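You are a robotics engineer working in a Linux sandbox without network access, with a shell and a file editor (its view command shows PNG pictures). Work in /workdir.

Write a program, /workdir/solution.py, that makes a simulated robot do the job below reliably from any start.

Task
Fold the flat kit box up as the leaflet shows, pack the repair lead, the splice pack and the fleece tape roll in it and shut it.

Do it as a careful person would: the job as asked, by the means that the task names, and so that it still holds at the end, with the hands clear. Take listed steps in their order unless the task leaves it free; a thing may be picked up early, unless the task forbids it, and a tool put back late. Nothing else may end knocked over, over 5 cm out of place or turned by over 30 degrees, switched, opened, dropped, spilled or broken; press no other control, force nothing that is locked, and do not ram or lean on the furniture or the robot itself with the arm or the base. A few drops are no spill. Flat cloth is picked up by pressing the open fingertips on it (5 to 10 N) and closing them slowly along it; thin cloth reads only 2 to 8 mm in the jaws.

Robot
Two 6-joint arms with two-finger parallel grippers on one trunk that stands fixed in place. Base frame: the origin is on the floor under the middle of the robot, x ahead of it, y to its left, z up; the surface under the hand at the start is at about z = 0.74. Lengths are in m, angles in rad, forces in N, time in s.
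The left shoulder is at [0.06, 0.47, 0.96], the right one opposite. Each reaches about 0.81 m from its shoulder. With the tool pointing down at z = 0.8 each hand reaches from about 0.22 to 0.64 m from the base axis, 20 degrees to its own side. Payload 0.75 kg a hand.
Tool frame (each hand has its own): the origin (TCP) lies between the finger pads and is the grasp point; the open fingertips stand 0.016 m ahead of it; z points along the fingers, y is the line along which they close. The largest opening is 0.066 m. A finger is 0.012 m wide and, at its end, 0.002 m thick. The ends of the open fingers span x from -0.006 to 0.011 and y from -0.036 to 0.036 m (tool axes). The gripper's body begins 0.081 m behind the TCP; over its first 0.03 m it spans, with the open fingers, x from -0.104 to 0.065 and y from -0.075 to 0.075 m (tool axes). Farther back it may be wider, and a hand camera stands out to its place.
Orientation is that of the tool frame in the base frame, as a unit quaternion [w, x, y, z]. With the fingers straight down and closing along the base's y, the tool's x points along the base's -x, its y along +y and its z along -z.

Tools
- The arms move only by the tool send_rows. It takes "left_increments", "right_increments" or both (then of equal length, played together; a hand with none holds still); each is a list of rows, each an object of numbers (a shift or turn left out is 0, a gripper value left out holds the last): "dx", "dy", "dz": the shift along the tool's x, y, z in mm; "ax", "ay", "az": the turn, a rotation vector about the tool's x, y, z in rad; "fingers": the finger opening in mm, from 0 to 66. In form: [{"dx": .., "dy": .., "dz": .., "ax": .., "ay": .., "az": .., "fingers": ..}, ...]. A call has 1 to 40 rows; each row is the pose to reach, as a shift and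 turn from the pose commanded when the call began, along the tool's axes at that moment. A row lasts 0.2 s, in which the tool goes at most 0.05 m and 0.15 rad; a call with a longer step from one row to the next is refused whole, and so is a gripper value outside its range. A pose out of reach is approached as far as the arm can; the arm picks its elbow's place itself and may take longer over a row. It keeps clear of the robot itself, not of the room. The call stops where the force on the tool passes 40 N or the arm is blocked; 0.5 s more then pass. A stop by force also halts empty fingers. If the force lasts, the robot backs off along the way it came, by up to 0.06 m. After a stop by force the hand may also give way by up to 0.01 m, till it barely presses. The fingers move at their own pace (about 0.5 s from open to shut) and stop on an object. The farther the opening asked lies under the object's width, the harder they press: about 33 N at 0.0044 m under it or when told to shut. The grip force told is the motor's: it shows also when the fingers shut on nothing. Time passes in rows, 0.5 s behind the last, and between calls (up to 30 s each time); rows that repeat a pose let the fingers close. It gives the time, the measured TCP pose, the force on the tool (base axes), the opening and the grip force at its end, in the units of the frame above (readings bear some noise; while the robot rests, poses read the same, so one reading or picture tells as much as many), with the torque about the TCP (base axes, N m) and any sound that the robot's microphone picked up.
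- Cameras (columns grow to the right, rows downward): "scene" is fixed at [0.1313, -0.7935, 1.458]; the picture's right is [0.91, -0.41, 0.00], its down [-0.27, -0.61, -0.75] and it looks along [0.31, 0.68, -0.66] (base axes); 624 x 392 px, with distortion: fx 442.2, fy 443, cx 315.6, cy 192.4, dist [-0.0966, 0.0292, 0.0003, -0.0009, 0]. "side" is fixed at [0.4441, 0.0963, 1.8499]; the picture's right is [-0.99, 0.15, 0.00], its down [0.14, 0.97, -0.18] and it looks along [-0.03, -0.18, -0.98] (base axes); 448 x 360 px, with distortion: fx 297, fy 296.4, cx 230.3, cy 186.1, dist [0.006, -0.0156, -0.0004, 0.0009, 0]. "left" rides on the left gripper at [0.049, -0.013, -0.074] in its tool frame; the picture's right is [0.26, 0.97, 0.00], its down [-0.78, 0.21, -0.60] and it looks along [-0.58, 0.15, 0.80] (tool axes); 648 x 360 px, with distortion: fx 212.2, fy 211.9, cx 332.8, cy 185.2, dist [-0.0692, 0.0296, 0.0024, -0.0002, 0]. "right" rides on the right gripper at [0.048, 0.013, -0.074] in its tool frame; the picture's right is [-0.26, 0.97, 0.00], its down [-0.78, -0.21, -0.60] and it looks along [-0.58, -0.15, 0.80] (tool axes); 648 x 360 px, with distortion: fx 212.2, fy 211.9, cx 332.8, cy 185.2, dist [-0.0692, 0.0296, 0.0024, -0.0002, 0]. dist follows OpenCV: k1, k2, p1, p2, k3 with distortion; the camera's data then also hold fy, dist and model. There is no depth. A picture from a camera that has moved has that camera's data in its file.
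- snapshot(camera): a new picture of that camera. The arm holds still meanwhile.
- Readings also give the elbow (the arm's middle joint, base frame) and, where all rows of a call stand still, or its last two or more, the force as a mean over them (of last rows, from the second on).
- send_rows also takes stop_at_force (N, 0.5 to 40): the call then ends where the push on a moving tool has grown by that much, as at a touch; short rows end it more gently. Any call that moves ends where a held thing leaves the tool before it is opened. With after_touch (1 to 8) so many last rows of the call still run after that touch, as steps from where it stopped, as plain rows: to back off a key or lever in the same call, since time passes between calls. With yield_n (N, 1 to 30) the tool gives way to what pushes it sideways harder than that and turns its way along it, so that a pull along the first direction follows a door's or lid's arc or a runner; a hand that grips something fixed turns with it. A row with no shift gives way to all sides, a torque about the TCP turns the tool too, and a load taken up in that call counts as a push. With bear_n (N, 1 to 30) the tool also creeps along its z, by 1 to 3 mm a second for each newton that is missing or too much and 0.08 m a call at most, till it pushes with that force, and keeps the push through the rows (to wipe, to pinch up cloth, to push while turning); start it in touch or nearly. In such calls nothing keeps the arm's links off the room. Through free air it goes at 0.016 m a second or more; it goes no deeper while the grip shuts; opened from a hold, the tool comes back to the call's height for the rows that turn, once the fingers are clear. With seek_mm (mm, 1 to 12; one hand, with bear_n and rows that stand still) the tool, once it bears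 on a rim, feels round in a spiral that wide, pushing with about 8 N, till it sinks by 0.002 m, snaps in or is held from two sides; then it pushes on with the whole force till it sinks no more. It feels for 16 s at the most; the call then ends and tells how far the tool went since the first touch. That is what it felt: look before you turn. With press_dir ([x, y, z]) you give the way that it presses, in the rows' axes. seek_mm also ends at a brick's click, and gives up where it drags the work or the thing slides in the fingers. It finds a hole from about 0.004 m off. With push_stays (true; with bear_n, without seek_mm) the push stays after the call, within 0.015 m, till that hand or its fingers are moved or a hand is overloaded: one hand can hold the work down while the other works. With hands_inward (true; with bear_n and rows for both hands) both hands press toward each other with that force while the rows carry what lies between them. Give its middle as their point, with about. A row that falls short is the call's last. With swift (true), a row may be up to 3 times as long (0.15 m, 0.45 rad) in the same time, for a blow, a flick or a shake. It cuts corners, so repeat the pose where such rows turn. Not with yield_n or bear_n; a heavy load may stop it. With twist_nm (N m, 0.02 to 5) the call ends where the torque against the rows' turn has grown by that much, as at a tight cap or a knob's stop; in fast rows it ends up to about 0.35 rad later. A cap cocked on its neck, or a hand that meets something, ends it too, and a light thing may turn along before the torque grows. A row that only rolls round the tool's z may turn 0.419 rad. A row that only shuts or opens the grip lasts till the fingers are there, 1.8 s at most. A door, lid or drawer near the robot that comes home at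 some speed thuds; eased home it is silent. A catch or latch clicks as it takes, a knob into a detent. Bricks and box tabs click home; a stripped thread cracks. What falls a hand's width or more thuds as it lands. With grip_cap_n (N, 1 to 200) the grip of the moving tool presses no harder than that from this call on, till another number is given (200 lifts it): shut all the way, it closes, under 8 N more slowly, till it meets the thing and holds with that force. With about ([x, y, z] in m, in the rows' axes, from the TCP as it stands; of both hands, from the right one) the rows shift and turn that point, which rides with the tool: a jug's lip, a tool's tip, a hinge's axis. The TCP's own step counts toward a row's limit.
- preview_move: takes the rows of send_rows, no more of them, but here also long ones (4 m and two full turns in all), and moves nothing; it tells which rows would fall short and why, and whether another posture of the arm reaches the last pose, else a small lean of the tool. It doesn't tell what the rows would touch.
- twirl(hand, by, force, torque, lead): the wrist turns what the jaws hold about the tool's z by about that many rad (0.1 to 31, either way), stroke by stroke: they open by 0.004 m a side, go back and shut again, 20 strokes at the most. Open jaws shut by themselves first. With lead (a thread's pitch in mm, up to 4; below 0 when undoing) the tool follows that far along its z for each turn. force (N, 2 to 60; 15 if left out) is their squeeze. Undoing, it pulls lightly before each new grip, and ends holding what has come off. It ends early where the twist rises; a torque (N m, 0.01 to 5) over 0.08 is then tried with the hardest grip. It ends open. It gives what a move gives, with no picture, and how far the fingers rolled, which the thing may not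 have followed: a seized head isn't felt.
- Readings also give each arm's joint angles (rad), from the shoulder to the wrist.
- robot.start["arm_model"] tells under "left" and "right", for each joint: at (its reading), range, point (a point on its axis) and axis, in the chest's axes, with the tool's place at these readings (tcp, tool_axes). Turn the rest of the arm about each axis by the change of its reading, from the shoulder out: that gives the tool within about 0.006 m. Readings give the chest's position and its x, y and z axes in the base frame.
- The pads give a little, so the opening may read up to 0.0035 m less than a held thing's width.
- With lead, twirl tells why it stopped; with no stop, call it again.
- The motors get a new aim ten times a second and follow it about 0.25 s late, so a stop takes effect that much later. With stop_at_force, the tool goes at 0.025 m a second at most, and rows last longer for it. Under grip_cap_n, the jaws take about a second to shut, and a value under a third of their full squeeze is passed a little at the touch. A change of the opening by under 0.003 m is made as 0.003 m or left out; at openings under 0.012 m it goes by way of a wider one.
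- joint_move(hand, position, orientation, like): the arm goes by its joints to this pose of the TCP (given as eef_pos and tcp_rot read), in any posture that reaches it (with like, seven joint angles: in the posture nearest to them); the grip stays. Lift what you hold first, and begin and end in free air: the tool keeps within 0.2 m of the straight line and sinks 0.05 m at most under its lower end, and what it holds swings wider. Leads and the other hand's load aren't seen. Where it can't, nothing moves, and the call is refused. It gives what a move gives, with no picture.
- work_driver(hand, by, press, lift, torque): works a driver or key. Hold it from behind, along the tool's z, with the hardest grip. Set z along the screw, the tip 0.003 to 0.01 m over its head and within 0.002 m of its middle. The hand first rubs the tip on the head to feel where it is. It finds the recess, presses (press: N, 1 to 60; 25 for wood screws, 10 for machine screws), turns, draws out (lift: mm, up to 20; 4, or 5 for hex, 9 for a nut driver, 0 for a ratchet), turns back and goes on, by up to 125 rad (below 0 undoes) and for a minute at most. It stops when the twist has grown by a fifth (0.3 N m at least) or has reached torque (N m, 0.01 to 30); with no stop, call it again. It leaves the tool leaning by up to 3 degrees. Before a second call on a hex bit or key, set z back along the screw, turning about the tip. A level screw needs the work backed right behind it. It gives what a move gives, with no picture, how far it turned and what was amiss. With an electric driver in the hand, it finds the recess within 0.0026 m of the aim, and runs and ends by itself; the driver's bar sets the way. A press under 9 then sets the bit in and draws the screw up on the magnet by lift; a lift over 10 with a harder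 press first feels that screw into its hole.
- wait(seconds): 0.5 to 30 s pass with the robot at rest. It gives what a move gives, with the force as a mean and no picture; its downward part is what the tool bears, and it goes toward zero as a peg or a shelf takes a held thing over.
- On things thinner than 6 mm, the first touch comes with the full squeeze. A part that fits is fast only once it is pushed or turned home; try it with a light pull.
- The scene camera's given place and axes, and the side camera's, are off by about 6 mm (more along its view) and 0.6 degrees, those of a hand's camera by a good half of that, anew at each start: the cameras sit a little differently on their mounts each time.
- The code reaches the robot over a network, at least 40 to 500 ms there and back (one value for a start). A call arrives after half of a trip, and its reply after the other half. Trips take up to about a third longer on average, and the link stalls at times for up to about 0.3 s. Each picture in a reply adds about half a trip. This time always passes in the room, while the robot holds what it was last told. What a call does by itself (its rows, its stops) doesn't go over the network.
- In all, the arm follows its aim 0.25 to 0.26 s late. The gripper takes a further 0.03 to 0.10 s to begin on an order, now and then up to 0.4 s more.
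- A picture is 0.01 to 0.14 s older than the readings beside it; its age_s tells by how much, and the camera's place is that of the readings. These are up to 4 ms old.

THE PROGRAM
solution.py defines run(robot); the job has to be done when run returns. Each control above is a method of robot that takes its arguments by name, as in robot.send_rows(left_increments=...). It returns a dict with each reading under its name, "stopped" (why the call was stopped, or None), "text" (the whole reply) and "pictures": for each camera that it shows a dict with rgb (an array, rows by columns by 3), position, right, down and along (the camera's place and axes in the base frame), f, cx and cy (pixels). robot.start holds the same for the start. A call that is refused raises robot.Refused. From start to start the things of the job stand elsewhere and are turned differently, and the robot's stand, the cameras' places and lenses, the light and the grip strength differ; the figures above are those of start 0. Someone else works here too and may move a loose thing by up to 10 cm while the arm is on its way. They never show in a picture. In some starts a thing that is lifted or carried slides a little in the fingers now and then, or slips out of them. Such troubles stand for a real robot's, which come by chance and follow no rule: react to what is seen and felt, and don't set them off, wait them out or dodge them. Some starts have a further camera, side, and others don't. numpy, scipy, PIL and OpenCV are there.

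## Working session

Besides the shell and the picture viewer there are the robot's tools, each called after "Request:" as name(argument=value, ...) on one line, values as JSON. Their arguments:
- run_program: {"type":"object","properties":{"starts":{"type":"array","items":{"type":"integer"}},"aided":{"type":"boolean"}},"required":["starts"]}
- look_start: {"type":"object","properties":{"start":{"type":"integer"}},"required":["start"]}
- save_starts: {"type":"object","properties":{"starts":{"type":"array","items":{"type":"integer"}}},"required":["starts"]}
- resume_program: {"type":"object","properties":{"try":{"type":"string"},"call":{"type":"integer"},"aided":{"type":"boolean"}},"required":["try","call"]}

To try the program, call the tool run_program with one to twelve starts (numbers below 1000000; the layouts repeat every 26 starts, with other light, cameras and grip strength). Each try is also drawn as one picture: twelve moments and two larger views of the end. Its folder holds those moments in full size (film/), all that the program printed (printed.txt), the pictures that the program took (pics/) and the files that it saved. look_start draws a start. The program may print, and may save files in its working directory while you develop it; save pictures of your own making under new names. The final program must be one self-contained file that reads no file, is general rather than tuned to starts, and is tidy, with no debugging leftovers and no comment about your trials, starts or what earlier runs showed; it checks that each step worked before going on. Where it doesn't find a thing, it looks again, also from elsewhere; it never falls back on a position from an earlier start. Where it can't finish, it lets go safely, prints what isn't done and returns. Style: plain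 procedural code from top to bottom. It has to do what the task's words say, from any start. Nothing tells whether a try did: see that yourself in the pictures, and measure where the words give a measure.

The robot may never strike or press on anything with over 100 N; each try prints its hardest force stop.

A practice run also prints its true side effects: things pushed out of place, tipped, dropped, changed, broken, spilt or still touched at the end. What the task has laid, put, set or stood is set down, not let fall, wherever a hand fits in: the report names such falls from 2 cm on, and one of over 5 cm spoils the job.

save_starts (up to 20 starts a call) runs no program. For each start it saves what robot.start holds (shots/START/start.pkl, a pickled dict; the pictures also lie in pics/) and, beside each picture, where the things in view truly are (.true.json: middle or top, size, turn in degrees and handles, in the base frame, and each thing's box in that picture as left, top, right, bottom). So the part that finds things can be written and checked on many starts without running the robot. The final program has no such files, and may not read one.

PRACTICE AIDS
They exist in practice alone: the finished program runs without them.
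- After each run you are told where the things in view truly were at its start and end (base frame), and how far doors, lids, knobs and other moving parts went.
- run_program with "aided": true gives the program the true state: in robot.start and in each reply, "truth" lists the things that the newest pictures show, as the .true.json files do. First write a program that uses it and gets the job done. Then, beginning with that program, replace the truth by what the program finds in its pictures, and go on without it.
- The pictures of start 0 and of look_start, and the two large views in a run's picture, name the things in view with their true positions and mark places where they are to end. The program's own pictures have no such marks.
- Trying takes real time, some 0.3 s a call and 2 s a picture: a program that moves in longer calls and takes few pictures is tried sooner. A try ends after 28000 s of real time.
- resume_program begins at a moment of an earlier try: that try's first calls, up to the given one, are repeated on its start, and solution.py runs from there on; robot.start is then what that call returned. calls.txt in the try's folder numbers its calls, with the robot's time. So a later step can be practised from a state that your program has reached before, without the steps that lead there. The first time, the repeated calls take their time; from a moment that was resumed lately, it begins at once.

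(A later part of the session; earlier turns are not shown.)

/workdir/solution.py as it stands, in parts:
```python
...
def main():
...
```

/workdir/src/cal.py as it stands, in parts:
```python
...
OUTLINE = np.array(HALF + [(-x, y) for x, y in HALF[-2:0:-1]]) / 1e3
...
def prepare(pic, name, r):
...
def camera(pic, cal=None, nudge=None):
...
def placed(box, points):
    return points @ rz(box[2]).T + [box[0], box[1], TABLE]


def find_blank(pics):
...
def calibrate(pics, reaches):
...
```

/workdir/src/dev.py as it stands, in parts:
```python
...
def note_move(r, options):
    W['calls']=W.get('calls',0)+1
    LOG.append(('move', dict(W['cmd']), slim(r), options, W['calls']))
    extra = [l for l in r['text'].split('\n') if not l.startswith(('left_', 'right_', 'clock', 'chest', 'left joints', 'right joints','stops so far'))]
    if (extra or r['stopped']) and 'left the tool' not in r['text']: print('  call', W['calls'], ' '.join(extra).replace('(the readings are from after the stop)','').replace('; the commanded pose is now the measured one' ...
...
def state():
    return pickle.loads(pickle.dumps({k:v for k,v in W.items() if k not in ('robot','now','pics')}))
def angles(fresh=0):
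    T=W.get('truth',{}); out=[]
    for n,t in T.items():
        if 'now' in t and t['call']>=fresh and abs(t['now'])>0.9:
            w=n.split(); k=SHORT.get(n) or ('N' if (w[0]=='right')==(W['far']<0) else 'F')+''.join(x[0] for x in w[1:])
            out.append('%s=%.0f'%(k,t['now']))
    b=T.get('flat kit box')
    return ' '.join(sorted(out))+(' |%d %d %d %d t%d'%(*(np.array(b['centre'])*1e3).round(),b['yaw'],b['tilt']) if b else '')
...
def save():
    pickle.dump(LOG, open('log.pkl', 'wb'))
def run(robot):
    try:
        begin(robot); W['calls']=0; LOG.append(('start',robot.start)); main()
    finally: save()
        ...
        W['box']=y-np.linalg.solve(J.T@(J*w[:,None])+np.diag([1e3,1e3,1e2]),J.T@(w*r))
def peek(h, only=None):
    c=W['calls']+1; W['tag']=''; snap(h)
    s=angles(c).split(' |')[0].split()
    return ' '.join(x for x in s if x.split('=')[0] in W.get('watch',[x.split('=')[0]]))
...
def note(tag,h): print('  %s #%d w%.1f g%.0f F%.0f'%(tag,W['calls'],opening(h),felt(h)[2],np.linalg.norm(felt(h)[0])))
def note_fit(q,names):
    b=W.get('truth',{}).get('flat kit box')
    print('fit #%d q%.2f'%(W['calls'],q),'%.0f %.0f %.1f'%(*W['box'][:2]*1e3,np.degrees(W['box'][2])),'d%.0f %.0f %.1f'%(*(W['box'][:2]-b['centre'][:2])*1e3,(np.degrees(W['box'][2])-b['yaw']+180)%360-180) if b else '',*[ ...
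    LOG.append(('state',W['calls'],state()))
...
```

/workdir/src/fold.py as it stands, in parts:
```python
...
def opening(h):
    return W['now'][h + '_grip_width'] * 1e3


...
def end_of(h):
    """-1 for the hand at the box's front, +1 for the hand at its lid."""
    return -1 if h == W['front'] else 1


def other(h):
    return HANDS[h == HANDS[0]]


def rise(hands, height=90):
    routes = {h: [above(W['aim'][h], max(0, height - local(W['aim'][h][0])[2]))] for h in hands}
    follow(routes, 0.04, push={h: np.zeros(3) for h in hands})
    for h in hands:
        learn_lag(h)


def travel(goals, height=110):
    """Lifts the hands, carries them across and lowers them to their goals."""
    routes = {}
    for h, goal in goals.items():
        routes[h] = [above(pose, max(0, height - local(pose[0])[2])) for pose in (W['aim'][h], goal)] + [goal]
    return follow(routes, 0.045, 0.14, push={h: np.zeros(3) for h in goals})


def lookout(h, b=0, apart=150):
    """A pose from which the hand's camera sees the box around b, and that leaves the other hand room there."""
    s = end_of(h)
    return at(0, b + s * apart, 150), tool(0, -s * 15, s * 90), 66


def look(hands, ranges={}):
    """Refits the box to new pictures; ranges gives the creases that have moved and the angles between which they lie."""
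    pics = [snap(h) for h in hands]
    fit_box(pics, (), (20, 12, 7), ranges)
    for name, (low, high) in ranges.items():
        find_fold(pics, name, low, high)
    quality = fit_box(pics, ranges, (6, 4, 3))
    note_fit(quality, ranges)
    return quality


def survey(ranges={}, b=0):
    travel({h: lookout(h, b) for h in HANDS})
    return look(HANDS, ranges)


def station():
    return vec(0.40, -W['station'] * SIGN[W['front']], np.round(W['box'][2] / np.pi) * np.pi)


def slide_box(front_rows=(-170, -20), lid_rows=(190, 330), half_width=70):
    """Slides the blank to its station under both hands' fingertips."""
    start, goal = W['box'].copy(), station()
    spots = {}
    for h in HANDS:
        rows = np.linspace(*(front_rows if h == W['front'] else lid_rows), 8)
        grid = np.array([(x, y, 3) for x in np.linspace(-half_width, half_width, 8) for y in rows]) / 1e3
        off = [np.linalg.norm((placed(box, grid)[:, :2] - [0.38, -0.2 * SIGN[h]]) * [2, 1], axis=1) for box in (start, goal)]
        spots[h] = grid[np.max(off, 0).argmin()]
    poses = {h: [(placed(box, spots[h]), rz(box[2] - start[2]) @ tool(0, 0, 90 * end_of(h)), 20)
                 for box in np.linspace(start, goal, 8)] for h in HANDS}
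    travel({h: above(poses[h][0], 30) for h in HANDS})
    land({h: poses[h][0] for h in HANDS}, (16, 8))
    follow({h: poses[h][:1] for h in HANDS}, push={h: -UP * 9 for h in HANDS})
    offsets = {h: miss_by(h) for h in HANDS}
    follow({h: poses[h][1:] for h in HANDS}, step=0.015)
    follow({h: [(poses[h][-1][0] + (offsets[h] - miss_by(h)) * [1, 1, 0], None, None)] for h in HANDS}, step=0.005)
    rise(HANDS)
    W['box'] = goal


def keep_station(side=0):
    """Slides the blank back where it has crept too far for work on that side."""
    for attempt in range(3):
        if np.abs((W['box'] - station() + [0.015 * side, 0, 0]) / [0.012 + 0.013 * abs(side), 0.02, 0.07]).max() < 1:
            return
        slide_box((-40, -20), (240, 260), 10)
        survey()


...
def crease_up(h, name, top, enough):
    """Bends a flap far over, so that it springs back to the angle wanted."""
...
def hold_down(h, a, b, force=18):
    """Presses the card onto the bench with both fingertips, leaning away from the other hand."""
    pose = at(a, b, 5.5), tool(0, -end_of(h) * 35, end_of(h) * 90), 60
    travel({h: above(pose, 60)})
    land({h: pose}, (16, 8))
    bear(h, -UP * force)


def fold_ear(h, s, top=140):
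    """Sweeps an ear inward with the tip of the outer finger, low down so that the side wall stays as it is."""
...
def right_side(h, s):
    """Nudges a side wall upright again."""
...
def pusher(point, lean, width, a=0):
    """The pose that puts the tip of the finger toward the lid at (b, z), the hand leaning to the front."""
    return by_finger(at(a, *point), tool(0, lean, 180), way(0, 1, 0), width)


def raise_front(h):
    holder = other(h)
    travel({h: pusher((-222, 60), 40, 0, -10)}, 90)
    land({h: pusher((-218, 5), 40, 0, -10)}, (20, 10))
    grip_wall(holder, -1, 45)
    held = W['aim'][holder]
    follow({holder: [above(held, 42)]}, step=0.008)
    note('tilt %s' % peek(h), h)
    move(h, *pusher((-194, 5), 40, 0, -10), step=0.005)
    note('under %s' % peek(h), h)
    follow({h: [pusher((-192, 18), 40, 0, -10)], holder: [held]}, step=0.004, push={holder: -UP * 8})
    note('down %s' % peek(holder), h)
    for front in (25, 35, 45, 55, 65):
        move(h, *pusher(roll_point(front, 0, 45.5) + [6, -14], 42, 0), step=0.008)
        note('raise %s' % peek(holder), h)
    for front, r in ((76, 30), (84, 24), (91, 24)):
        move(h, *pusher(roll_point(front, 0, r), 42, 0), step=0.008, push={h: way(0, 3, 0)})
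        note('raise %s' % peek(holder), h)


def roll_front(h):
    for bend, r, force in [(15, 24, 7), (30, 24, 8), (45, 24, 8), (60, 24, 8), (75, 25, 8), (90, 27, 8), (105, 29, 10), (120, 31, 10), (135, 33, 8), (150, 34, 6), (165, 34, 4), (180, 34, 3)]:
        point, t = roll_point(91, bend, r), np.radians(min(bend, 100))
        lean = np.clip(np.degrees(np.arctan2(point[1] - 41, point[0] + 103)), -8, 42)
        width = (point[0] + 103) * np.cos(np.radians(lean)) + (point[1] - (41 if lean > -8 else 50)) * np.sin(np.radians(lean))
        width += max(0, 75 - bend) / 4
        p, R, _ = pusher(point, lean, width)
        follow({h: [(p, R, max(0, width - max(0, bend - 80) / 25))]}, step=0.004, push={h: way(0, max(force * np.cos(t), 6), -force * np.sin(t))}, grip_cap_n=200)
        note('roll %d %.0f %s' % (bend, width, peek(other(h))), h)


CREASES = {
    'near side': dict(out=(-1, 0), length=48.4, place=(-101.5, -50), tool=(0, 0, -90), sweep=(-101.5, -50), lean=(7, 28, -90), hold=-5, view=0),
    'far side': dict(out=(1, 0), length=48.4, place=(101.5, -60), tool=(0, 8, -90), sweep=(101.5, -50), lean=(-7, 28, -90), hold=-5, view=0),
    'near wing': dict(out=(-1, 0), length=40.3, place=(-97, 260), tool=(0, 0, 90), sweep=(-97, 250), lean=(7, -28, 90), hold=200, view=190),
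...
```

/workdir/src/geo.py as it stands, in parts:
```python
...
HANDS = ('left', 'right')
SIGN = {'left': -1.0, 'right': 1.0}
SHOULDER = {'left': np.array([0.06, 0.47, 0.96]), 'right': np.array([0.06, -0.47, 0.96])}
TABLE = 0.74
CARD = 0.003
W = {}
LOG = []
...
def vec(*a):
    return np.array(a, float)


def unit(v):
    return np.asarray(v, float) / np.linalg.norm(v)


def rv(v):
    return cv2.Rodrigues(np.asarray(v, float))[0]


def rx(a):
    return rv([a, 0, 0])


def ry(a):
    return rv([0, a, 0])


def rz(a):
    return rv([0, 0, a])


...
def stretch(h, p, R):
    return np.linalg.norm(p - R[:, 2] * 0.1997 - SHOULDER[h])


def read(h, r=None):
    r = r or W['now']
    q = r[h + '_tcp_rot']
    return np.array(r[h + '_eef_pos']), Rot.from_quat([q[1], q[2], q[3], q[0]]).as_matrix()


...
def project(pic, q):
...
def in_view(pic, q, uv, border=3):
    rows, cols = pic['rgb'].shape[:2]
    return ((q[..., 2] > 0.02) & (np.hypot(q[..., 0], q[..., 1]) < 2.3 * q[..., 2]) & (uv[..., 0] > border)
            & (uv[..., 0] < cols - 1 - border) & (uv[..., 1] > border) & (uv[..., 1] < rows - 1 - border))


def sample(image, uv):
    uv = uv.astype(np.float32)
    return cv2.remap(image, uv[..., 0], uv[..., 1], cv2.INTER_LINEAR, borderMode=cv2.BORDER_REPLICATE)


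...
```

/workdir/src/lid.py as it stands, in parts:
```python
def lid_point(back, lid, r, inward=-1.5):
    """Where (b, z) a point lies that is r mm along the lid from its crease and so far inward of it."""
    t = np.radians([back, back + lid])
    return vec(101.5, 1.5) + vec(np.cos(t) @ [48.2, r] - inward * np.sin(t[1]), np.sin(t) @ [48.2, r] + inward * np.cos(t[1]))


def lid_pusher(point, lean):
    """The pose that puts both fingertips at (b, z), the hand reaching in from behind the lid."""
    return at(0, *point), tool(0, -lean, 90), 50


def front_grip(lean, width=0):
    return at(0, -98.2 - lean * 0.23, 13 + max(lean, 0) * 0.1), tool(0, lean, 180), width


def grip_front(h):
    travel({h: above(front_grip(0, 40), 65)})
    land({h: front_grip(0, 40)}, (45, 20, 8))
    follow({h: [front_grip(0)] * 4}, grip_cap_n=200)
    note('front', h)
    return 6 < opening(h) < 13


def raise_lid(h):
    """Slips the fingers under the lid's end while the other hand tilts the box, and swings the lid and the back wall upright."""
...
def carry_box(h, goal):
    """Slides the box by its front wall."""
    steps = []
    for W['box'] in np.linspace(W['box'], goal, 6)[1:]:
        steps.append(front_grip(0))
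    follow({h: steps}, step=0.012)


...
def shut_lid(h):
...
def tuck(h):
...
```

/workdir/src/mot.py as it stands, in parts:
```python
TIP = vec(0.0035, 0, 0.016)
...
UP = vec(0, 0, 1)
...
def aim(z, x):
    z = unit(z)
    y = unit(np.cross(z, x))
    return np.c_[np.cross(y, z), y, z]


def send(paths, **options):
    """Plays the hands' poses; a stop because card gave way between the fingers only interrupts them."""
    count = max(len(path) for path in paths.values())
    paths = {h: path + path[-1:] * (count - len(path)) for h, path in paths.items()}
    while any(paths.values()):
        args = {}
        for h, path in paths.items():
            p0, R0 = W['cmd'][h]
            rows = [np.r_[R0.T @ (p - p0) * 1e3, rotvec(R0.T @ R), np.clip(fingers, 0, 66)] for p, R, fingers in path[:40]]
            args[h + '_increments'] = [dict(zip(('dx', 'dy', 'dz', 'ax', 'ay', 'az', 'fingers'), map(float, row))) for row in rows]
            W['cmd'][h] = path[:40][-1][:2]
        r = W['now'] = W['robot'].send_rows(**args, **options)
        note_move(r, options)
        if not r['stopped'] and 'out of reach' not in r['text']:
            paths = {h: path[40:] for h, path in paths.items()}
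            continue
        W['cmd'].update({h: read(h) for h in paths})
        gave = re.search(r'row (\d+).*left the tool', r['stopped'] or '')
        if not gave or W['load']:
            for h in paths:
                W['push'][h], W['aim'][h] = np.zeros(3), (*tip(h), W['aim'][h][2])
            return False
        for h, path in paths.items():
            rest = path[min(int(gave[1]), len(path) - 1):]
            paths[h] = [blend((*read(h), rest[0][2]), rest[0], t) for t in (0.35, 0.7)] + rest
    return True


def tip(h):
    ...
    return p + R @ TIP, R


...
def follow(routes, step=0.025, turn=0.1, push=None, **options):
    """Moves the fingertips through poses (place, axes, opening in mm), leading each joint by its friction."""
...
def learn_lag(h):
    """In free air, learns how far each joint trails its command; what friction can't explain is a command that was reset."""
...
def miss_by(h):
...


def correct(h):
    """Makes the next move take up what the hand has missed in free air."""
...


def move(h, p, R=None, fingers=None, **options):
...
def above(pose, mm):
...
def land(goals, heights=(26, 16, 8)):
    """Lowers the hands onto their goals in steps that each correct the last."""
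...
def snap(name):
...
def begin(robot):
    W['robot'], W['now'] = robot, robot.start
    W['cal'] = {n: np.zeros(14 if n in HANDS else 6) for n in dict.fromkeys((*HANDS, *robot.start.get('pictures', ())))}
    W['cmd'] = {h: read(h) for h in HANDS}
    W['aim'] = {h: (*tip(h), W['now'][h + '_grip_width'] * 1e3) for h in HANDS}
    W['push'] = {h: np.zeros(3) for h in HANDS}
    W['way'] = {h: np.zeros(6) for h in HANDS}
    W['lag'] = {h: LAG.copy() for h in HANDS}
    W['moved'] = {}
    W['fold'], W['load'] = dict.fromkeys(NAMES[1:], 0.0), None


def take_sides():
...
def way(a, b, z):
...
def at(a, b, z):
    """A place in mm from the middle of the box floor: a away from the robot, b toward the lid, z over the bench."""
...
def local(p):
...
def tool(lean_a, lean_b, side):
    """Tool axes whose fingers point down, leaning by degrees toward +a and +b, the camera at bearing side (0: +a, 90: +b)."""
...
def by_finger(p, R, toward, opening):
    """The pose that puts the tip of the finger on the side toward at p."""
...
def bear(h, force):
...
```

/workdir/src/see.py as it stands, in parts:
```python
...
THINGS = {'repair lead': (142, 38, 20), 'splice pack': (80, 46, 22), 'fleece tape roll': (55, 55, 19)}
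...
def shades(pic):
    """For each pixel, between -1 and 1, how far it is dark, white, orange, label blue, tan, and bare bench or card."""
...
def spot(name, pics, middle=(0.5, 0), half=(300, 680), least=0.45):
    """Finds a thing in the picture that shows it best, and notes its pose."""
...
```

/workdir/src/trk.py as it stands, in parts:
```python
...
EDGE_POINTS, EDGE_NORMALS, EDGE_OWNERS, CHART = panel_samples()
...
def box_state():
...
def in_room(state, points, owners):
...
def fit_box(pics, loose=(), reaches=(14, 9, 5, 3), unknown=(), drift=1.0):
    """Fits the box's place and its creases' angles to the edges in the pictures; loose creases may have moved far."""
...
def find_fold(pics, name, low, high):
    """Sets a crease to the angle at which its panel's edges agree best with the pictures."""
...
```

View /workdir/v/a.jpg

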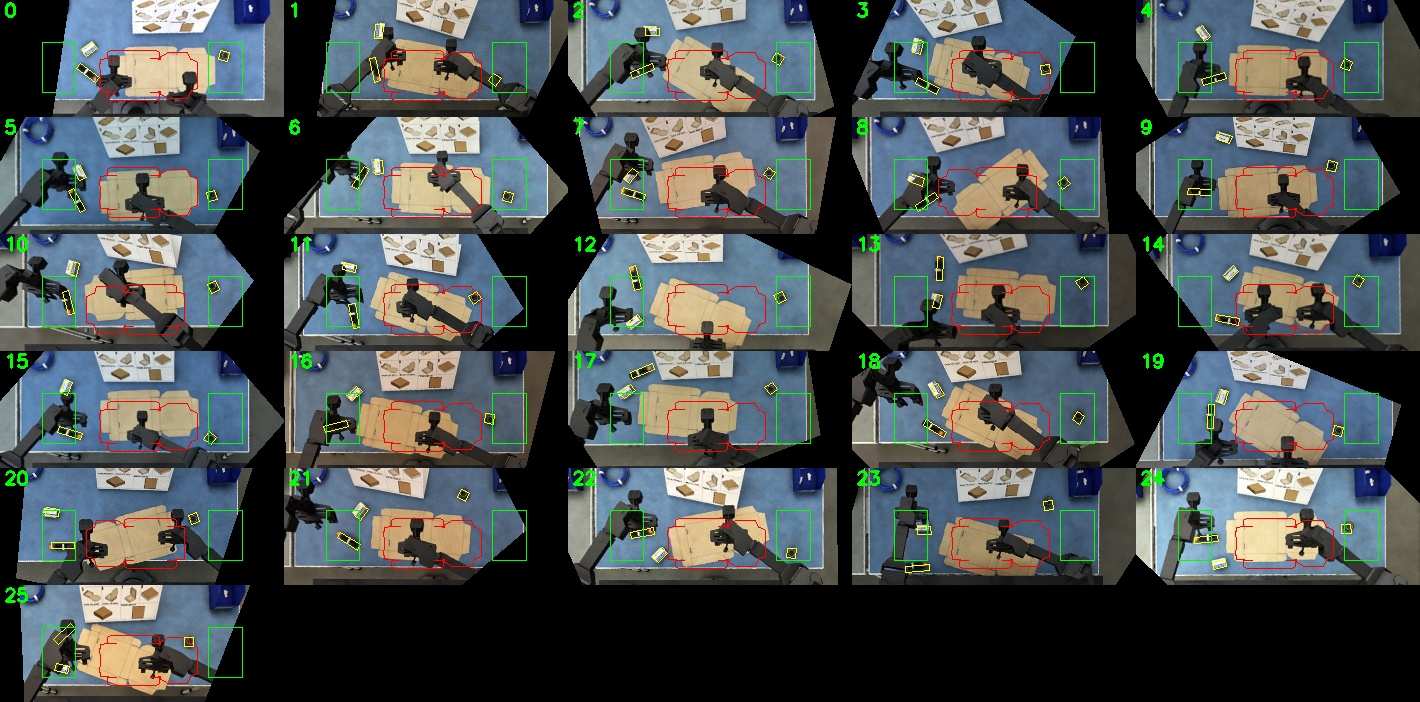

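```bash
cd /workdir && cat > src/pack.py <<'E'


def downward(heading, lean=0, toward=(1, 0, 0)):
    """Tool axes that point down with the camera at this heading, leaning by degrees toward a direction."""
    return rv(np.cross(toward, UP) * np.radians(lean)) @ aim(-UP, rz(heading)[:, 0])


def approach(pose):
    """For a place on the bench: the hand on its side, the point, the way from that shoulder to it and how far it is."""
    h, p = HANDS[int(pose[1] < 0)], vec(pose[0], pose[1], TABLE)
    span = (p - SHOULDER[h]) * [1, 1, 0]
    return h, p, unit(span), np.linalg.norm(span)


def homeward(out):
    return np.arctan2(-out[1], -out[0])


def leaning(h, p, heading, least=0):
    """Tool axes that lean away from the shoulder no more than the fingertips need to reach p."""
    for lean in range(least, 61, 2):
        R = downward(heading, lean, unit((p - SHOULDER[h]) * [1, 1, 0]))
        if stretch(h, p - R @ TIP, R) < 0.583:
            break
    return R


def go(h, goal, height=110):
    """Carries one hand across; over the lid, where that stands in the way."""
    start = W['aim'][h]
    outside = [local(pose[0])[1] > 200 for pose in (start, goal)]
    if W['fold']['back'] < 15 or outside[0] == outside[1]:
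        return travel({h: goal}, height)
    outer, inner = (start, goal) if outside[0] else (goal, start)
    route = [above(outer, max(0, 150 - local(outer[0])[2])), (at(0, 400, 235), tool(0, 0, 180), None),
             (at(0, 200, 235), inner[1], None), above(inner, max(0, 80 - local(inner[0])[2]))]
    return follow({h: (route if outside[0] else route[::-1]) + [goal]}, 0.04, 0.14, push={h: np.zeros(3)})


def step_aside(h):
    go(h, (vec(0.42, -0.42 * SIGN[h], TABLE + 0.24), downward(-SIGN[h] * np.pi / 2), 66))
    learn_lag(h)


def view_bench(turn=0):
    """Pictures of both ends of the bench from several places."""
    for h in HANDS:
        step_aside(h)
    pics = [snap('scene')]
    for y in (0.56, 0.42, 0.28):
        follow({h: [(vec(0.44 + 0.08 * turn, -SIGN[h] * y, TABLE + 0.28), downward(-SIGN[h] * (np.pi / 2 + 0.5 * turn)), 66)]
                for h in HANDS}, 0.045, 0.14)
        pics += [snap(h) for h in HANDS]
    for h in HANDS:
        step_aside(h)
    return pics


def search(names):
    for turn in (0, 1, -1):
        pics = view_bench(turn)
        if 'bench' not in W:
            W['bench'] = bare_bench(pics[1:])
        names = [name for name in names if not spot(name, pics)]
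        if not names:
            break
    return not names


def inspect(name):
    """Looks at a thing from close by, and searches the bench where it is no longer there."""
    for attempt in range(3):
        if name in W['things']:
            h, p, out, distance = approach(W['things'][name])
            go(h, (p - out * max(0.015, distance - 0.55) + UP * 0.12, downward(homeward(out)), 66))
            learn_lag(h)
            if spot(name, [snap(h)], p[:2], (130, 130)):
                return True
            del W['things'][name]
        search([name])
    return False


def footprint(name, pose, margin=0):
    """Points that cover a thing, and so many mm around it."""
    half = np.array(THINGS[name][:2]) / 2 + margin
    points = np.array([(u, v, 0) for u in np.linspace(-half[0], half[0], 9) for v in np.linspace(-half[1], half[1], 5)])
    if name == 'fleece tape roll':
        points *= half[0] / np.maximum(np.linalg.norm(points, axis=1), half[0])[:, None]
    return placed(pose, points / 1e3)


def clearance(name, pose):
    """How many mm a thing at this pose lies from the other things."""
    own = footprint(name, pose)[:, None]
    return min([np.linalg.norm(own - footprint(n, p), axis=2).min() * 1e3 for n, p in W['things'].items() if n != name] + [100])


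def off_blank(name, pose):
    """How many mm a thing at this pose lies from where the blank is, will be slid and will be worked on."""
    work = np.array([(a, b, 0) for a in (-180, 180) for b in (-250, 400)]) / 1e3
    corners = np.r_[placed(W['box'], np.c_[OUTLINE, 0 * OUTLINE[:, 0]]), placed(station(FOLDING), work)]
    hull = cv2.convexHull((corners[:, :2] * 1e3).astype(np.float32))
    return -max(cv2.pointPolygonTest(hull, tuple(p), True) for p in footprint(name, pose)[:, :2] * 1e3)


def free_spot(name, dragged):
    """The nearest pose on the bare bench that is in reach and out of the way; for a thing that is dragged, with a free path."""
    start, options = W['things'][name], []
    known = [footprint(n, p, 25) for n, p in W['things'].items()]
    for x in np.arange(0.36, 0.59, 0.02):
        for y in np.arange(0.38, 0.67, 0.02) * np.sign(start[1]):
            for yaw in (start[2],) if dragged else (0, np.pi / 2):
                pose = vec(x, y, yaw)
                around = footprint(name, pose, 20)
                bare = W['bench'][tuple(np.round((around[:, :2] - BENCH_CORNER) / 0.005).astype(int).T)]
                bare |= np.linalg.norm(around[:, None] - np.vstack(known), axis=2).min(1) < 0.015
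                lack = max(0, 55 - clearance(name, pose)) + max(0, 30 - off_blank(name, pose)) + 5 * (~bare).sum()
                if dragged:
                    lack += max(0, 25 - min(clearance(name, p) for p in np.linspace(start, pose, 9)[1:]))
                options.append((lack * 0.02 + np.linalg.norm(pose[:2] - start[:2]) + 10 * (approach(pose)[3] > 0.545), pose))
    return min(options, key=lambda option: option[0])[1]


def drag(name):
    """Draws a thing that is too far off to be gripped nearer, with both fingertips on its top."""
    h, p, out, _ = approach(W['things'][name])
    goal, top = free_spot(name, True), p + UP * (THINGS[name][2] + 4) / 1e3
    R, width = leaning(h, top, homeward(out), 20), 46 if name == 'fleece tape roll' else 24
    go(h, (top + UP * 0.05 - out * 0.03, R, width))
    land({h: (top, R, width)}, (20, 8))
    bear(h, -UP * 8)
    move(h, vec(goal[0], goal[1], top[2]), step=0.012)
    note('drag', h)
    rise([h], 110)
    W['things'][name] = goal


def holding(h, name):
    return abs(opening(h) - THINGS[name][1]) < 6


def in_box(name, margin=0):
    a, b, _ = local(footprint(name, W['things'][name])).T
    return np.abs(a).max() < 98 - margin and -93 + margin < b.min() and b.max() < 101 - margin


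def grip_pose(name):
    h, p, out, _ = approach(W['things'][name])
    boxed, yaw = in_box(name, -20), W['things'][name][2]
    if name == 'fleece tape roll':
        yaw = W['box'][2] + np.pi / 2 if boxed else homeward(out)
    wanted = np.arctan2(*way(0, end_of(h), 0)[1::-1]) if boxed else np.pi - SIGN[h] * 0.6
    p = p + UP * (0.005 + CARD * boxed)
    return p, leaning(h, p, wanted + (yaw - wanted + np.pi / 2) % np.pi - np.pi / 2), 66


def pick(name):
    """Takes a thing up by its sides; gives the hand that holds it, or None."""
    for attempt in range(7):
        if not inspect(name):
            return None
        h, _, _, distance = approach(W['things'][name])
        if distance > 0.6 and not in_box(name, -20):
            drag(name)
            continue
        first = grip_pose(name)
        follow({h: [above(first, 75), above(first, 50)]}, 0.04, 0.14)
        correct(h)
        if not spot(name, [snap(h)], first[0][:2], (15, 15), 0.55):
            continue
        grip = grip_pose(name)
        land({h: grip}, (36, 25))
        if miss_by(h)[2] < 0.007:
            follow({h: [(*grip[:2], 0)] * 5}, grip_cap_n=20)
            W['grip height'] = local(tip(h)[0])[2] - 3 * in_box(name, -20)
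        note('grip ' + name, h)
        W['load'] = name
        lifted = holding(h, name) and move(h, grip[0] + UP * 0.025, step=0.01) and holding(h, name)
        if lifted:
            return h
        W['load'] = None
        rise([h], 60)
    return None


def put(h, name, pose, floor=0):
    """Carries what the hand holds to a pose and sets it down there; False where it slips out on the way."""
    p = vec(pose[0], pose[1], TABLE + (floor + np.clip(W['grip height'], 3, 9) - 1) / 1e3)
    goal = (p, leaning(h, p, pose[2]), 0)
    arrived = go(h, above(goal, 70), 80) and holding(h, name)
    if arrived:
        correct(h)
        land({h: goal}, (45, 25, 10))
        W['things'][name] = pose
    elif holding(h, name):
        W['bumps'] = W.get('bumps', 0) + 1
        return W['bumps'] < 6 and put(h, name, pose, floor)
    else:
        W['things'][name] = vec(*tip(h)[0][:2], 0)
    note('put ' + name, h)
    W['load'] = None
    follow({h: [(W['aim'][h][0], None, THINGS[name][1] + 14)] * 3})
    rise([h], 75)
    return arrived


def clear_way(far_too):
    """Sets aside the things that lie in the way, and draws near those that are out of reach."""
    for attempt in range(8):
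        distances = {name: approach(pose)[3] for name, pose in W['things'].items()}
        names = [name for name, pose in W['things'].items()
                 if (off_blank(name, pose) < 15 and distances[name] <= 0.6) or (far_too and distances[name] > 0.575)]
        if not names:
            return True
        name = min(names, key=distances.get)
        h = pick(name) if distances[name] <= 0.6 else None
        if h:
            pose = free_spot(name, False)
            put(h, name, vec(pose[0], pose[1], np.pi + pose[2] * SIGN[h]))
        elif distances[name] > 0.6 and inspect(name):
            drag(name)
        inspect(name)
    return False


def slot(name, h):
    """The pose in the box that is meant for a thing: the lead along the near side, each of the others toward its own end."""
    a, b = (-42, 4) if name == 'repair lead' else (40, W['ends'][name] * (46 if name == 'fleece tape roll' else 39) + 3)
    return vec(*at(a, b, 0)[:2], np.arctan2(*way(0, end_of(h), 0)[1::-1]))


def pack(name):
    for attempt in range(5):
        for h in HANDS:
            if name not in W['things'] or h != approach(W['things'][name])[0]:
                step_aside(h)
        h = pick(name)
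        if not h:
            return False
        step_aside(other(h))
        look([other(h)], place=True)
        if put(h, name, slot(name, h), 3):
            go(h, (at(0, end_of(h) * 70, 130), tool(0, 0, end_of(h) * 90), 66))
            learn_lag(h)
            look([h])
            if spot(name, [snap(h)], W['things'][name][:2], (60, 60)) and in_box(name, 9):
                return True
    return False
E
cat >> src/see.py <<'E'


BENCH_CORNER = vec(0.2, -0.85)


def bare_bench(pics):
    """A map, in cells of 5 mm, of where the pictures show the bench's own blue."""
    X, Y = np.meshgrid(np.arange(130) * 0.005 + BENCH_CORNER[0], np.arange(341) * 0.005 + BENCH_CORNER[1], indexing='ij')
    votes = 0
    for pic in pics:
        c, R = camera(pic)
        q = (np.stack([X, Y, 0 * X + TABLE], -1) - c) @ R
        uv = project(pic, q)
        maps, known = shades(pic)
        bench = (sample(pic['warm'], uv) < -0.12) & (sample(maps[5], uv) > 0)
        votes = votes + in_view(pic, q, uv) * sample(known, uv) * (2.0 * bench - 1) / (q ** 2).sum(-1)
    return votes > 0
E
python3 - <<'E'
s=open('/workdir/src/trk.py').read()
s+='''

def seek_box(pics):
    """Sets the box to the place nearby at which its panels cover the most card and the least bench in the pictures."""
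    rows, cols = np.nonzero(CHART[::40, ::40] >= 0)
    points = in_room(box_state(), np.c_[cols * 20 - 175, rows * 20 - 225, 0 * rows], CHART[rows * 40, cols * 40]) - at(0, 0, 0)
    shifts = np.array([(x, y, 0) for x in range(-120, 121, 8) for y in range(-120, 121, 8)]) / 1e3
    cards = [((pic['warm'] > 0.1) * (pic['red'] > 60) - 2 * (pic['warm'] < -0.12) * (pic['value'] > 60)).astype(np.float32) for pic in pics]
    best = (-np.inf, None)
    for turn in np.radians(np.arange(-30, 31, 3)):
        score = 0
        for pic, card in zip(pics, cards):
            c, R = camera(pic)
            q = (points @ rz(turn).T + at(0, 0, 0) + shifts[:, None] - c) @ R
            uv = project(pic, q)
            score = score + (sample(card, uv) * in_view(pic, q, uv)).sum(1)
        if score.max() > best[0]:
            best = (score.max(), W['box'] + [*shifts[score.argmax(), :2], turn])
    W['box'] = best[1]
'''
open('/workdir/src/trk.py','w').write(s)

s=open('/workdir/src/fold.py').read()
a=s.index('def look('); b=s.index('def survey')
s=s[:a]+'''def refit(pics, ranges):
    fit_box(pics, (), (20, 12, 7), ranges)
    for name, (low, high) in ranges.items():
        find_fold(pics, name, low, high)
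    return fit_box(pics, ranges, (6, 4, 3))


def look(hands, ranges={}):
    """Refits the box to new pictures; ranges gives the creases that have moved and the angles between which they lie."""
    pics, before = [snap(h) for h in hands], (W['box'], dict(W['fold']))
    quality = refit(pics, ranges)
    if quality < 0.45:
        near = W['box'], W['fold']
        W['box'], W['fold'] = before
        seek_box(pics + [snap('scene')])
        again = refit(pics, ranges)
        note_fit(again, ranges)
        if again < quality + 0.05:
            W['box'], W['fold'] = near
        quality = max(quality, again)
    note_fit(quality, ranges)
    return quality


'''+s[b:]
s=s.replace('''def station():
    return vec(0.40, -W['station'] * SIGN[W['front']], np.round(W['box'][2] / np.pi) * np.pi)''','''FOLDING, LIFTING, PACKING = 0.05, 0.12, 0.0


def station(offset):
    """The box's pose square in front of the robot, so far toward the hand at its front."""
    return vec(0.40, -offset * SIGN[W['front']], np.round(W['box'][2] / np.pi) * np.pi)''')
s=s.replace("W['box'].copy(), station()","W['box'].copy(), station(W['station'])").replace("W['box'] - station() +","W['box'] - station(W['station']) +")
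s=s.replace("pusher((-222, 60), 40,","pusher((-222, 60), 36,").replace("(-218, 5), 40,","(-218, 5), 36,").replace("(-194, 5), 40,","(-194, 5), 36,")
s=s.replace("[(15, 24, 7), (30, 24, 8), (45, 24, 8), (60, 24, 8), (75, 25, 8), (90, 27, 8), (105, 29, 10), (120, 31, 10), (135, 33, 8), (150, 34, 6), (165, 34, 4), (180, 34, 3)]",
 "[(15, 24, 7), (30, 24, 8), (45, 24, 8), (60, 28, 8), (75, 32, 8), (90, 35, 8), (105, 36, 8), (120, 36, 8), (135, 35, 8), (150, 34, 6)]")
s=s.replace('''

CREASES = {''','''

def lock_front(h):
    """Pinches the inner wall against the front wall and rocks it, so that its tabs ride over the floor and into their slots."""
    def pose(z, width, lean=0):
        return by_finger(at(0, -97, z), tool(0, lean, 180), way(0, -1, 0), width)
    W['clicks'] = 0
    follow({h: [pose(20, 33, -4), pose(9, 36)]}, step=0.004, push={h: way(0, 3, 0)})
    for width in (28, 22, 16, 10, 0):
        follow({h: [(*pose(9, max(width, 10))[:2], width)] * 3}, step=0.004)
        note('close %d %s' % (width, peek(other(h))), h)
    for lean in (4, 8, 12, 6, 2, -2, -6, -10) * 2:
        if W['clicks'] >= 2:
            break
        follow({h: [(*pose(9, max(opening(h) - 3, 8), lean)[:2], 0)] * 3}, step=0.004)
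        note('lean %d %s' % (lean, peek(other(h))), h)
    follow({h: [(*pose(9, 8)[:2], 0)]}, step=0.004)
    return W['clicks'] >= 2


CREASES = {''')
open('/workdir/src/fold.py','w').write(s)
s=open('/workdir/src/mot.py').read()
s=s.replace("""        note_move(r, options)
""","""        note_move(r, options)
        W['clicks'] += r['text'].count('click')
""").replace("W['moved'] = {}\n","W['moved'], W['things'], W['clicks'], W['station'] = {}, {}, 0, FOLDING\n")
open('/workdir/src/mot.py','w').write(s)
s=open('/workdir/src/pack.py').read()
s=s.replace("look([other(h)], place=True)","look([other(h)])")
open('/workdir/src/pack.py','w').write(s)
E
cat > src/job.py <<'E'


def find_box():
    """Finds the blank, and calibrates the arms and their cameras on its outline."""
    pics = [prepare(pic, name, W['now']) for name, pic in W['now']['pictures'].items()]
    W['box'] = find_blank(pics)
    if W['box'] is not None:
        calibrate(pics, (30, 25, 20, 12, 8, 5, 4, 3, 3))
    W['aim'] = {h: (*tip(h), 66) for h in HANDS}
    for x, y, z, yaw, roll, pitch in ((0.36, 0.2, 0.92, 1.5, 0, 0), (0.46, 0.16, 0.88, 2.2, 0.2, 0.3), (0.36, 0.16, 0.86, 0.6, -0.3, 0.1),
                                      (0.40, 0.2, 0.90, 1.5, 0.5, 0.3), (0.40, 0.16, 0.85, 1.5, -0.5, 0)):
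        follow({h: [(vec(x, -SIGN[h] * y, z), rz(SIGN[h] * yaw) @ ry(-pitch) @ rx(SIGN[h] * roll) @ np.diag([-1.0, 1, -1]), 66)]
                for h in HANDS}, 0.04, 0.13)
        for h in HANDS:
            learn_lag(h)
        pics += [snap(h) for h in HANDS]
    if W['box'] is None:
        W['box'] = find_blank(pics)
        if W['box'] is None:
            return False
        calibrate(pics, (30, 25))
    misses = calibrate(pics, (20, 12, 8, 5, 4, 3, 3, 3))
    note_cal(misses)
    W['aim'] = {h: (*tip(h), 66) for h in HANDS}
    W['front'], W['back'] = take_sides()
    return len(misses) > 8 and np.median([miss for _, _, miss in misses]) < 1


def make_room():
    search(list(THINGS))
    clear_way(False)
    for attempt in range(4):
        survey()
        if np.abs((W['box'] - station(FOLDING)) / [0.015, 0.02, 0.07]).max() < 1:
            break
        slide_box()
    return attempt < 3 and clear_way(True)


def fold_sides():
    survey()
    return crease_up(W['front'], 'near side', 135, 74) and crease_up(W['front'], 'far side', 135, 74)


def fold_ears():
    for h, end in ((W['front'], ' front ear'), (W['back'], ' back ear')):
        for attempt in range(4):
            open_ears = {s: side + end for s, side in ((-1, 'near'), (1, 'far')) if W['fold'][side + end] < 68}
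            if not open_ears:
                break
            if attempt == 3:
                return False
            keep_station()
            travel({h: lookout(h, 0, 260)})
            hold_down(other(h), 0, -end_of(h) * 40)
            for s in open_ears:
                fold_ear(h, s)
            if h == W['back']:
                right_side(h, 1)
                right_side(h, -1)
            travel({h: lookout(h, 0, 200)}, 70)
            survey({'near side': (60, 96), 'far side': (60, 96), **dict.fromkeys(open_ears.values(), (0, 110))})
    return True


def fold_front():
    h = W['front']
    keep_station()
    travel({other(h): lookout(other(h), 0, 200)})
    raise_front(h)
    roll_front(h)
    locked = lock_front(h)
    for hand in HANDS:
        move(hand, W['aim'][hand][0], None, 30, push={hand: np.zeros(3)})
    rise(HANDS)
    W['fold'].update({'front': 90, 'top': 82, 'inner': 98, 'near side': 90, 'far side': 90, 'near front ear': 90, 'far front ear': 90})
    survey()
    return locked


def fold_lid_flaps():
    h = W['back']
    if not (crease_up(h, 'near wing', 153, 85) and crease_up(h, 'far wing', 153, 85)):
        return False
    W['station'] = LIFTING
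    return crease_up(h, 'flap', 105, 50)


def lift_lid():
    h, holder = W['back'], W['front']
    keep_station()
    raise_lid(h)
    follow({h: [(at(0, 440, 170), None, None)]})
    step_aside(h)
    carry_box(holder, station(PACKING))
    move(holder, *front_grip(0, 36))
    travel({holder: lookout(holder)})
    W['fold']['back'] = 38
    look([holder], {'back': (0, 80)})
    return W['fold']['back'] > 20


def pack_all():
    tape_end = 1 if local(approach(W['things'].get('fleece tape roll', (0.4, -0.4)))[1])[1] > 0 else -1
    W['ends'] = {'fleece tape roll': tape_end, 'splice pack': -tape_end}
    return all(pack(name) for name in THINGS)


def shut_box():
    h, holder = W['back'], W['front']
    step_aside(h)
    travel({holder: lookout(holder)})
    look([holder], {'back': (20, 70)})
    grip_front(holder)
    follow({h: [above(lid_pusher(lid_point(25, 0, 290), 70), 40)]}, 0.04, 0.14)
    learn_lag(h)
    shut_lid(h)
    tuck(holder)
    return True


STEPS = (('find the box', find_box), ('make room for the blank', make_room), ('fold the sides up', fold_sides),
         ('fold the ears in', fold_ears), ('roll the front wall and lock it', fold_front),
         ('crease the wings and the flap', fold_lid_flaps), ('raise the back wall and the lid', lift_lid),
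         ('pack the three things', pack_all), ('shut the lid', shut_box))
E
python3 - <<'E'
s=open('/workdir/src/dev.py').read()
a=s.index('def run(robot)'); b=s.index('def peek')
s=s[:a]+'''_print=print; TRACE=[]
def print(*a): TRACE.append(' '.join(map(str,a)))
def run(robot):
    try:
        begin(robot); W['calls']=0; LOG.append(('start',robot.start)); main()
    finally:
        save(); open('trace.txt','w').write('\\n'.join(TRACE)+'\\n')
def steps(first=0,last=99):
    out=[]
    for k,(what,step) in enumerate(STEPS):
        if first<=k<=last:
            print('== %d %s #%d t%.0f'%(k,what,W['calls'],W['now']['clock'])); ok=step()
            W['tag']='after %d'%k; snap('scene'); W['tag']=''; print('==',ok,angles(W['calls']))
            out.append('%d#%d'%(k,W['calls']))
            if not ok: out.append('FAILED '+what); break
    _print(*out,'t%.0f'%W['now']['clock'],'stops',sum('stopped in' in l for l in TRACE))
def note_cal(m): print('cal',len(m),np.median([x[2] for x in m]),W['box']*1e3)
def note_spot(n,s,p):
    t=W.get('truth',{}).get(n)
    print('  spot #%d %s %.2f'%(W['calls'],n[:6],s),(p[:2]*1e3).round(),'%.0f'%np.degrees(p[2]),*(('d',((p[:2]-t['centre'][:2])*1e3).round(),'z%.0f t%d'%(t['centre'][2]*1e3,t['tilt'])) if t else ()))
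'''+s[b:]
s=s.replace("if k not in ('robot','now','pics')","if k not in ('robot','now','pics')").replace("    T=W.get('truth',{}); out=[]","    T=W.get('truth',{}); out=[]; W.setdefault('far',1)")
open('/workdir/src/dev.py','w').write(s)
E
cat > b.sh <<'E'
#!/bin/bash
cd /workdir; cat src/geo.py src/cal.py src/mot.py src/trk.py src/see.py src/fold.py src/lid.py src/pack.py src/job.py src/dev.py > solution.py
if [ -f "$1" ]; then cat "$1" >> solution.py; else printf 'def main():\n    %s\n' "$1" >> solution.py; fi; python3 -m py_compile solution.py
E
./b.sh 'steps(0,4)'; python3 -m pyflakes solution.py 2>/dev/null | head
```

```text
(no output)
```

Request:
run_program(starts=[0,17], aided=true)

```text
start 0: the program ran to its end; ended at 742 s after 467 calls; force stops 1, the hardest at 40 N; side effects: none; picture: runs/053_start0/film.png
truly, at the start (base frame, m): flat kit box middle [0.423, -0.054, 0.741], turned -179.0 degrees; repair lead middle [0.415, 0.324, 0.75], turned -129.0 degrees; flat kit box inside top [0.423, -0.056, 0.743], turned -179.0 degrees; splice pack middle [0.558, 0.316, 0.751], turned 127.0 degrees; fleece tape roll middle [0.518, -0.493, 0.749], turned 78.0 degrees; flat kit box inner wall middle [0.42, 0.126, 0.741], turned to 0.0 degrees (shut 90.0, open 0.0); flat kit box wall top middle [0.42, 0.099, 0.741], turned to -0.0 degrees (shut 90.0, open 0.0); flat kit box front wall middle [0.421, 0.072, 0.741], turned to -0.0 degrees (shut 90.0, open 0.0); flat kit box right front ear middle [0.295, 0.071, 0.741], turned to -0.0 degrees (shut 90.0, open 0.0); flat kit box left front ear middle [0.546, 0.076, 0.741], turned to -0.0 degrees (shut 90.0, open 0.0); flat kit box right back ear middle [0.3, -0.182, 0.741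], turned to 0.0 degrees (shut 90.0, open 0.0); flat kit box right side middle [0.297, -0.057, 0.741], turned to 0.0 degrees (shut 90.0, open 0.0); flat kit box back wall middle [0.426, -0.18, 0.741], turned to -0.0 degrees (shut 90.0, open 0.0); flat kit box right lid wing middle [0.312, -0.306, 0.741], turned to 0.0 degrees (shut 90.0, open 0.0); flat kit box left side middle [0.549, -0.052, 0.741], turned to 0.0 degrees (shut 90.0, open 0.0); flat kit box lid middle [0.428, -0.3, 0.741], turned to 0.0 degrees (shut 90.0, open 0.0)
truly, at the end (base frame, m): flat kit box middle [0.385, 0.037, 0.742], turned 178.0 degrees; repair lead middle [0.39, 0.376, 0.75], turned 180.0 degrees; flat kit box inside top [0.385, 0.035, 0.743], turned 178.0 degrees; splice pack middle [0.551, 0.375, 0.751], turned 90.0 degrees; fleece tape roll middle [0.518, -0.493, 0.749], turned 78.0 degrees; flat kit box wall top middle [0.388, 0.135, 0.79], turned to 79.2 degrees (shut 90.0, open 0.0); flat kit box front wall middle [0.388, 0.138, 0.766], turned to 89.5 degrees (shut 90.0, open 0.0); flat kit box inner wall middle [0.388, 0.131, 0.767], turned to 99.8 degrees (shut 90.0, open 0.0); flat kit box right front ear middle [0.316, 0.137, 0.765], turned to 89.6 degrees (shut 90.0, open 0.0); flat kit box left back ear middle [0.457, -0.066, 0.766], turned to 84.6 degrees (shut 90.0, open 0.0); flat kit box back wall middle [0.382, -0.089, 0.742], turned to -0.1 degrees (shut 90.0, open 0.0); flat kit box right back ear middle [0.308, -0.063, 0.765], turned to 82.9 degrees (shut 90.0, open 0.0); flat kit box left front ear middle [0.461, 0.133, 0.766], turned to 89.6 degrees (shut 90.0, open 0.0); flat kit box lid middle [0.378, -0.21, 0.741], turned to 0.1 degrees (shut 90.0, open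 0.0); flat kit box left side middle [0.487, 0.034, 0.766], turned to 88.8 degrees (shut 90.0, open 0.0); flat kit box left lid wing middle [0.494, -0.216, 0.742], turned to 0.3 degrees (shut 90.0, open 0.0)
truly, parts that move: flat kit box inner wall turns from 90 (shut) to 0 (open) degrees: 0 at the start, 0 to 109.7 on the way, 99.8 at the end; flat kit box wall top turns from 90 (shut) to 0 (open) degrees: -0 at the start, -0.1 to 97.4 on the way, 79.2 at the end; flat kit box front wall turns from 90 (shut) to 0 (open) degrees: -0 at the start, -0.1 to 91.4 on the way, 89.5 at the end; flat kit box right front ear turns from 90 (shut) to 0 (open) degrees: -0 at the start, -3.2 to 139.1 on the way, 89.6 at the end; flat kit box left front ear turns from 90 (shut) to 0 (open) degrees: -0 at the start, -8.1 to 143 on the way, 89.6 at the end; flat kit box right back ear turns from 90 (shut) to 0 (open) degrees: 0 at the start, -3.2 to 139.8 on the way, 82.9 at the end; flat kit box right side turns from 90 (shut) to 0 (open) degrees: 0 at the start, 0 to 136.1 on the way, 90.6 at the end; flat kit box back wall turns from 90 (shut) to 0 (open) degrees: -0 at the start, -0.6 to 0.1 on the way, -0.1 at the end
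0#16 1#81 2#305 3#381 4#467 t740 stops 1

start 17: the program ran to its end; ended at 471 s after 344 calls; force stops 0; side effects: none; picture: runs/053_start17/film.png
truly, at the start (base frame, m): flat kit box middle [0.504, 0.216, 0.741], turned 174.0 degrees; repair lead middle [0.731, 0.407, 0.75], turned -68.0 degrees; flat kit box inside top [0.504, 0.215, 0.743], turned 174.0 degrees; splice pack middle [0.61, 0.496, 0.751], turned 124.0 degrees; fleece tape roll middle [0.628, -0.367, 0.749], turned -52.0 degrees; flat kit box right front ear middle [0.392, 0.355, 0.741], turned to -0.0 degrees (shut 90.0, open 0.0); flat kit box right side middle [0.379, 0.228, 0.741], turned to 0.0 degrees (shut 90.0, open 0.0); flat kit box front wall middle [0.517, 0.341, 0.741], turned to -0.0 degrees (shut 90.0, open 0.0); flat kit box wall top middle [0.519, 0.369, 0.741], turned to -0.0 degrees (shut 90.0, open 0.0); flat kit box right lid wing middle [0.365, -0.021, 0.741], turned to 0.0 degrees (shut 90.0, open 0.0); flat kit box inner wall middle [0.522, 0.395, 0.741], turned to 0.0 degrees (shut 90.0, open 0.0); flat kit box right back ear middle [0.367, 0.104, 0.741], turned to 0.0 degrees (shut 90.0, open 0.0); flat kit box lid middle [0.481, -0.029, 0.741], turned to 0.0 degrees (shut 90.0, open 0.0); flat kit box lid flap middle [0.469, -0.144, 0.741], turned to 0.0 degrees (shut 90.0, open 0.0); flat kit box back wall middle [0.492, 0.091, 0.741], turned to -0.0 degrees (shut 90.0, open 0.0); flat kit box left front ear middle [0.642, 0.331, 0.741], turned to -0.0 degrees (shut 90.0, open 0.0)
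truly, at the end (base frame, m): flat kit box middle [0.351, 0.05, 0.741], turned -176.0 degrees; repair lead middle [0.467, 0.538, 0.75], turned -71.0 degrees; flat kit box inside top [0.351, 0.048, 0.743], turned -176.0 degrees; splice pack middle [0.438, 0.491, 0.751], turned 110.0 degrees; fleece tape roll middle [0.578, -0.424, 0.749], turned -62.0 degrees; flat kit box wall top middle [0.339, 0.202, 0.742], turned to 0.0 degrees (shut 90.0, open 0.0); flat kit box inner wall middle [0.337, 0.229, 0.742], turned to -0.0 degrees (shut 90.0, open 0.0); flat kit box front wall middle [0.341, 0.175, 0.742], turned to 0.1 degrees (shut 90.0, open 0.0); flat kit box back wall middle [0.361, -0.076, 0.741], turned to -0.0 degrees (shut 90.0, open 0.0); flat kit box right front ear middle [0.235, 0.168, 0.765], turned to -0.8 degrees (shut 90.0, open 0.0); flat kit box right back ear middle [0.255, -0.084, 0.765], turned to -0.9 degrees (shut 90.0, open 0.0); flat kit box lid middle [0.37, -0.196, 0.741], turned to -0.0 degrees (shut 90.0, open 0.0); flat kit box left back ear middle [0.486, -0.065, 0.742], turned to 0.6 degrees (shut 90.0, open 0.0); flat kit box left front ear middle [0.466, 0.186, 0.742], turned to 0.6 degrees (shut 90.0, open 0.0); flat kit box left lid wing middle [0.486, -0.19, 0.742], turned to 0.3 degrees (shut 90.0, open 0.0); flat kit box right lid wing middle [0.255, -0.208, 0.742], turned to 0.1 degrees (shut 90.0, open 0.0)
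truly, parts that move: flat kit box right front ear turns from 90 (shut) to 0 (open) degrees: -0 at the start, -3.9 to -0 on the way, -0.8 at the end; flat kit box right side turns from 90 (shut) to 0 (open) degrees: 0 at the start, 0 to 136.4 on the way, 80 at the end; flat kit box front wall turns from 90 (shut) to 0 (open) degrees: -0 at the start, -0 to 0.4 on the way, 0.1 at the end; flat kit box wall top turns from 90 (shut) to 0 (open) degrees: -0 at the start, -0 to 0.2 on the way, 0 at the end; flat kit box right lid wing turns from 90 (shut) to 0 (open) degrees: 0 at the start, 0 to 0.2 on the way, 0.1 at the end; flat kit box inner wall turns from 90 (shut) to 0 (open) degrees: 0 at the start, 0 to 0 on the way, -0 at the end; flat kit box right back ear turns from 90 (shut) to 0 (open) degrees: 0 at the start, -3.9 to 0.1 on the way, -0.9 at the end; flat kit box lid turns from 90 (shut) to 0 (open) degrees: 0 at the start, -0.1 to 0.1 on the way, -0 at the end
0#16 1#85 2#344 FAILED fold the sides up t469 stops 0
```

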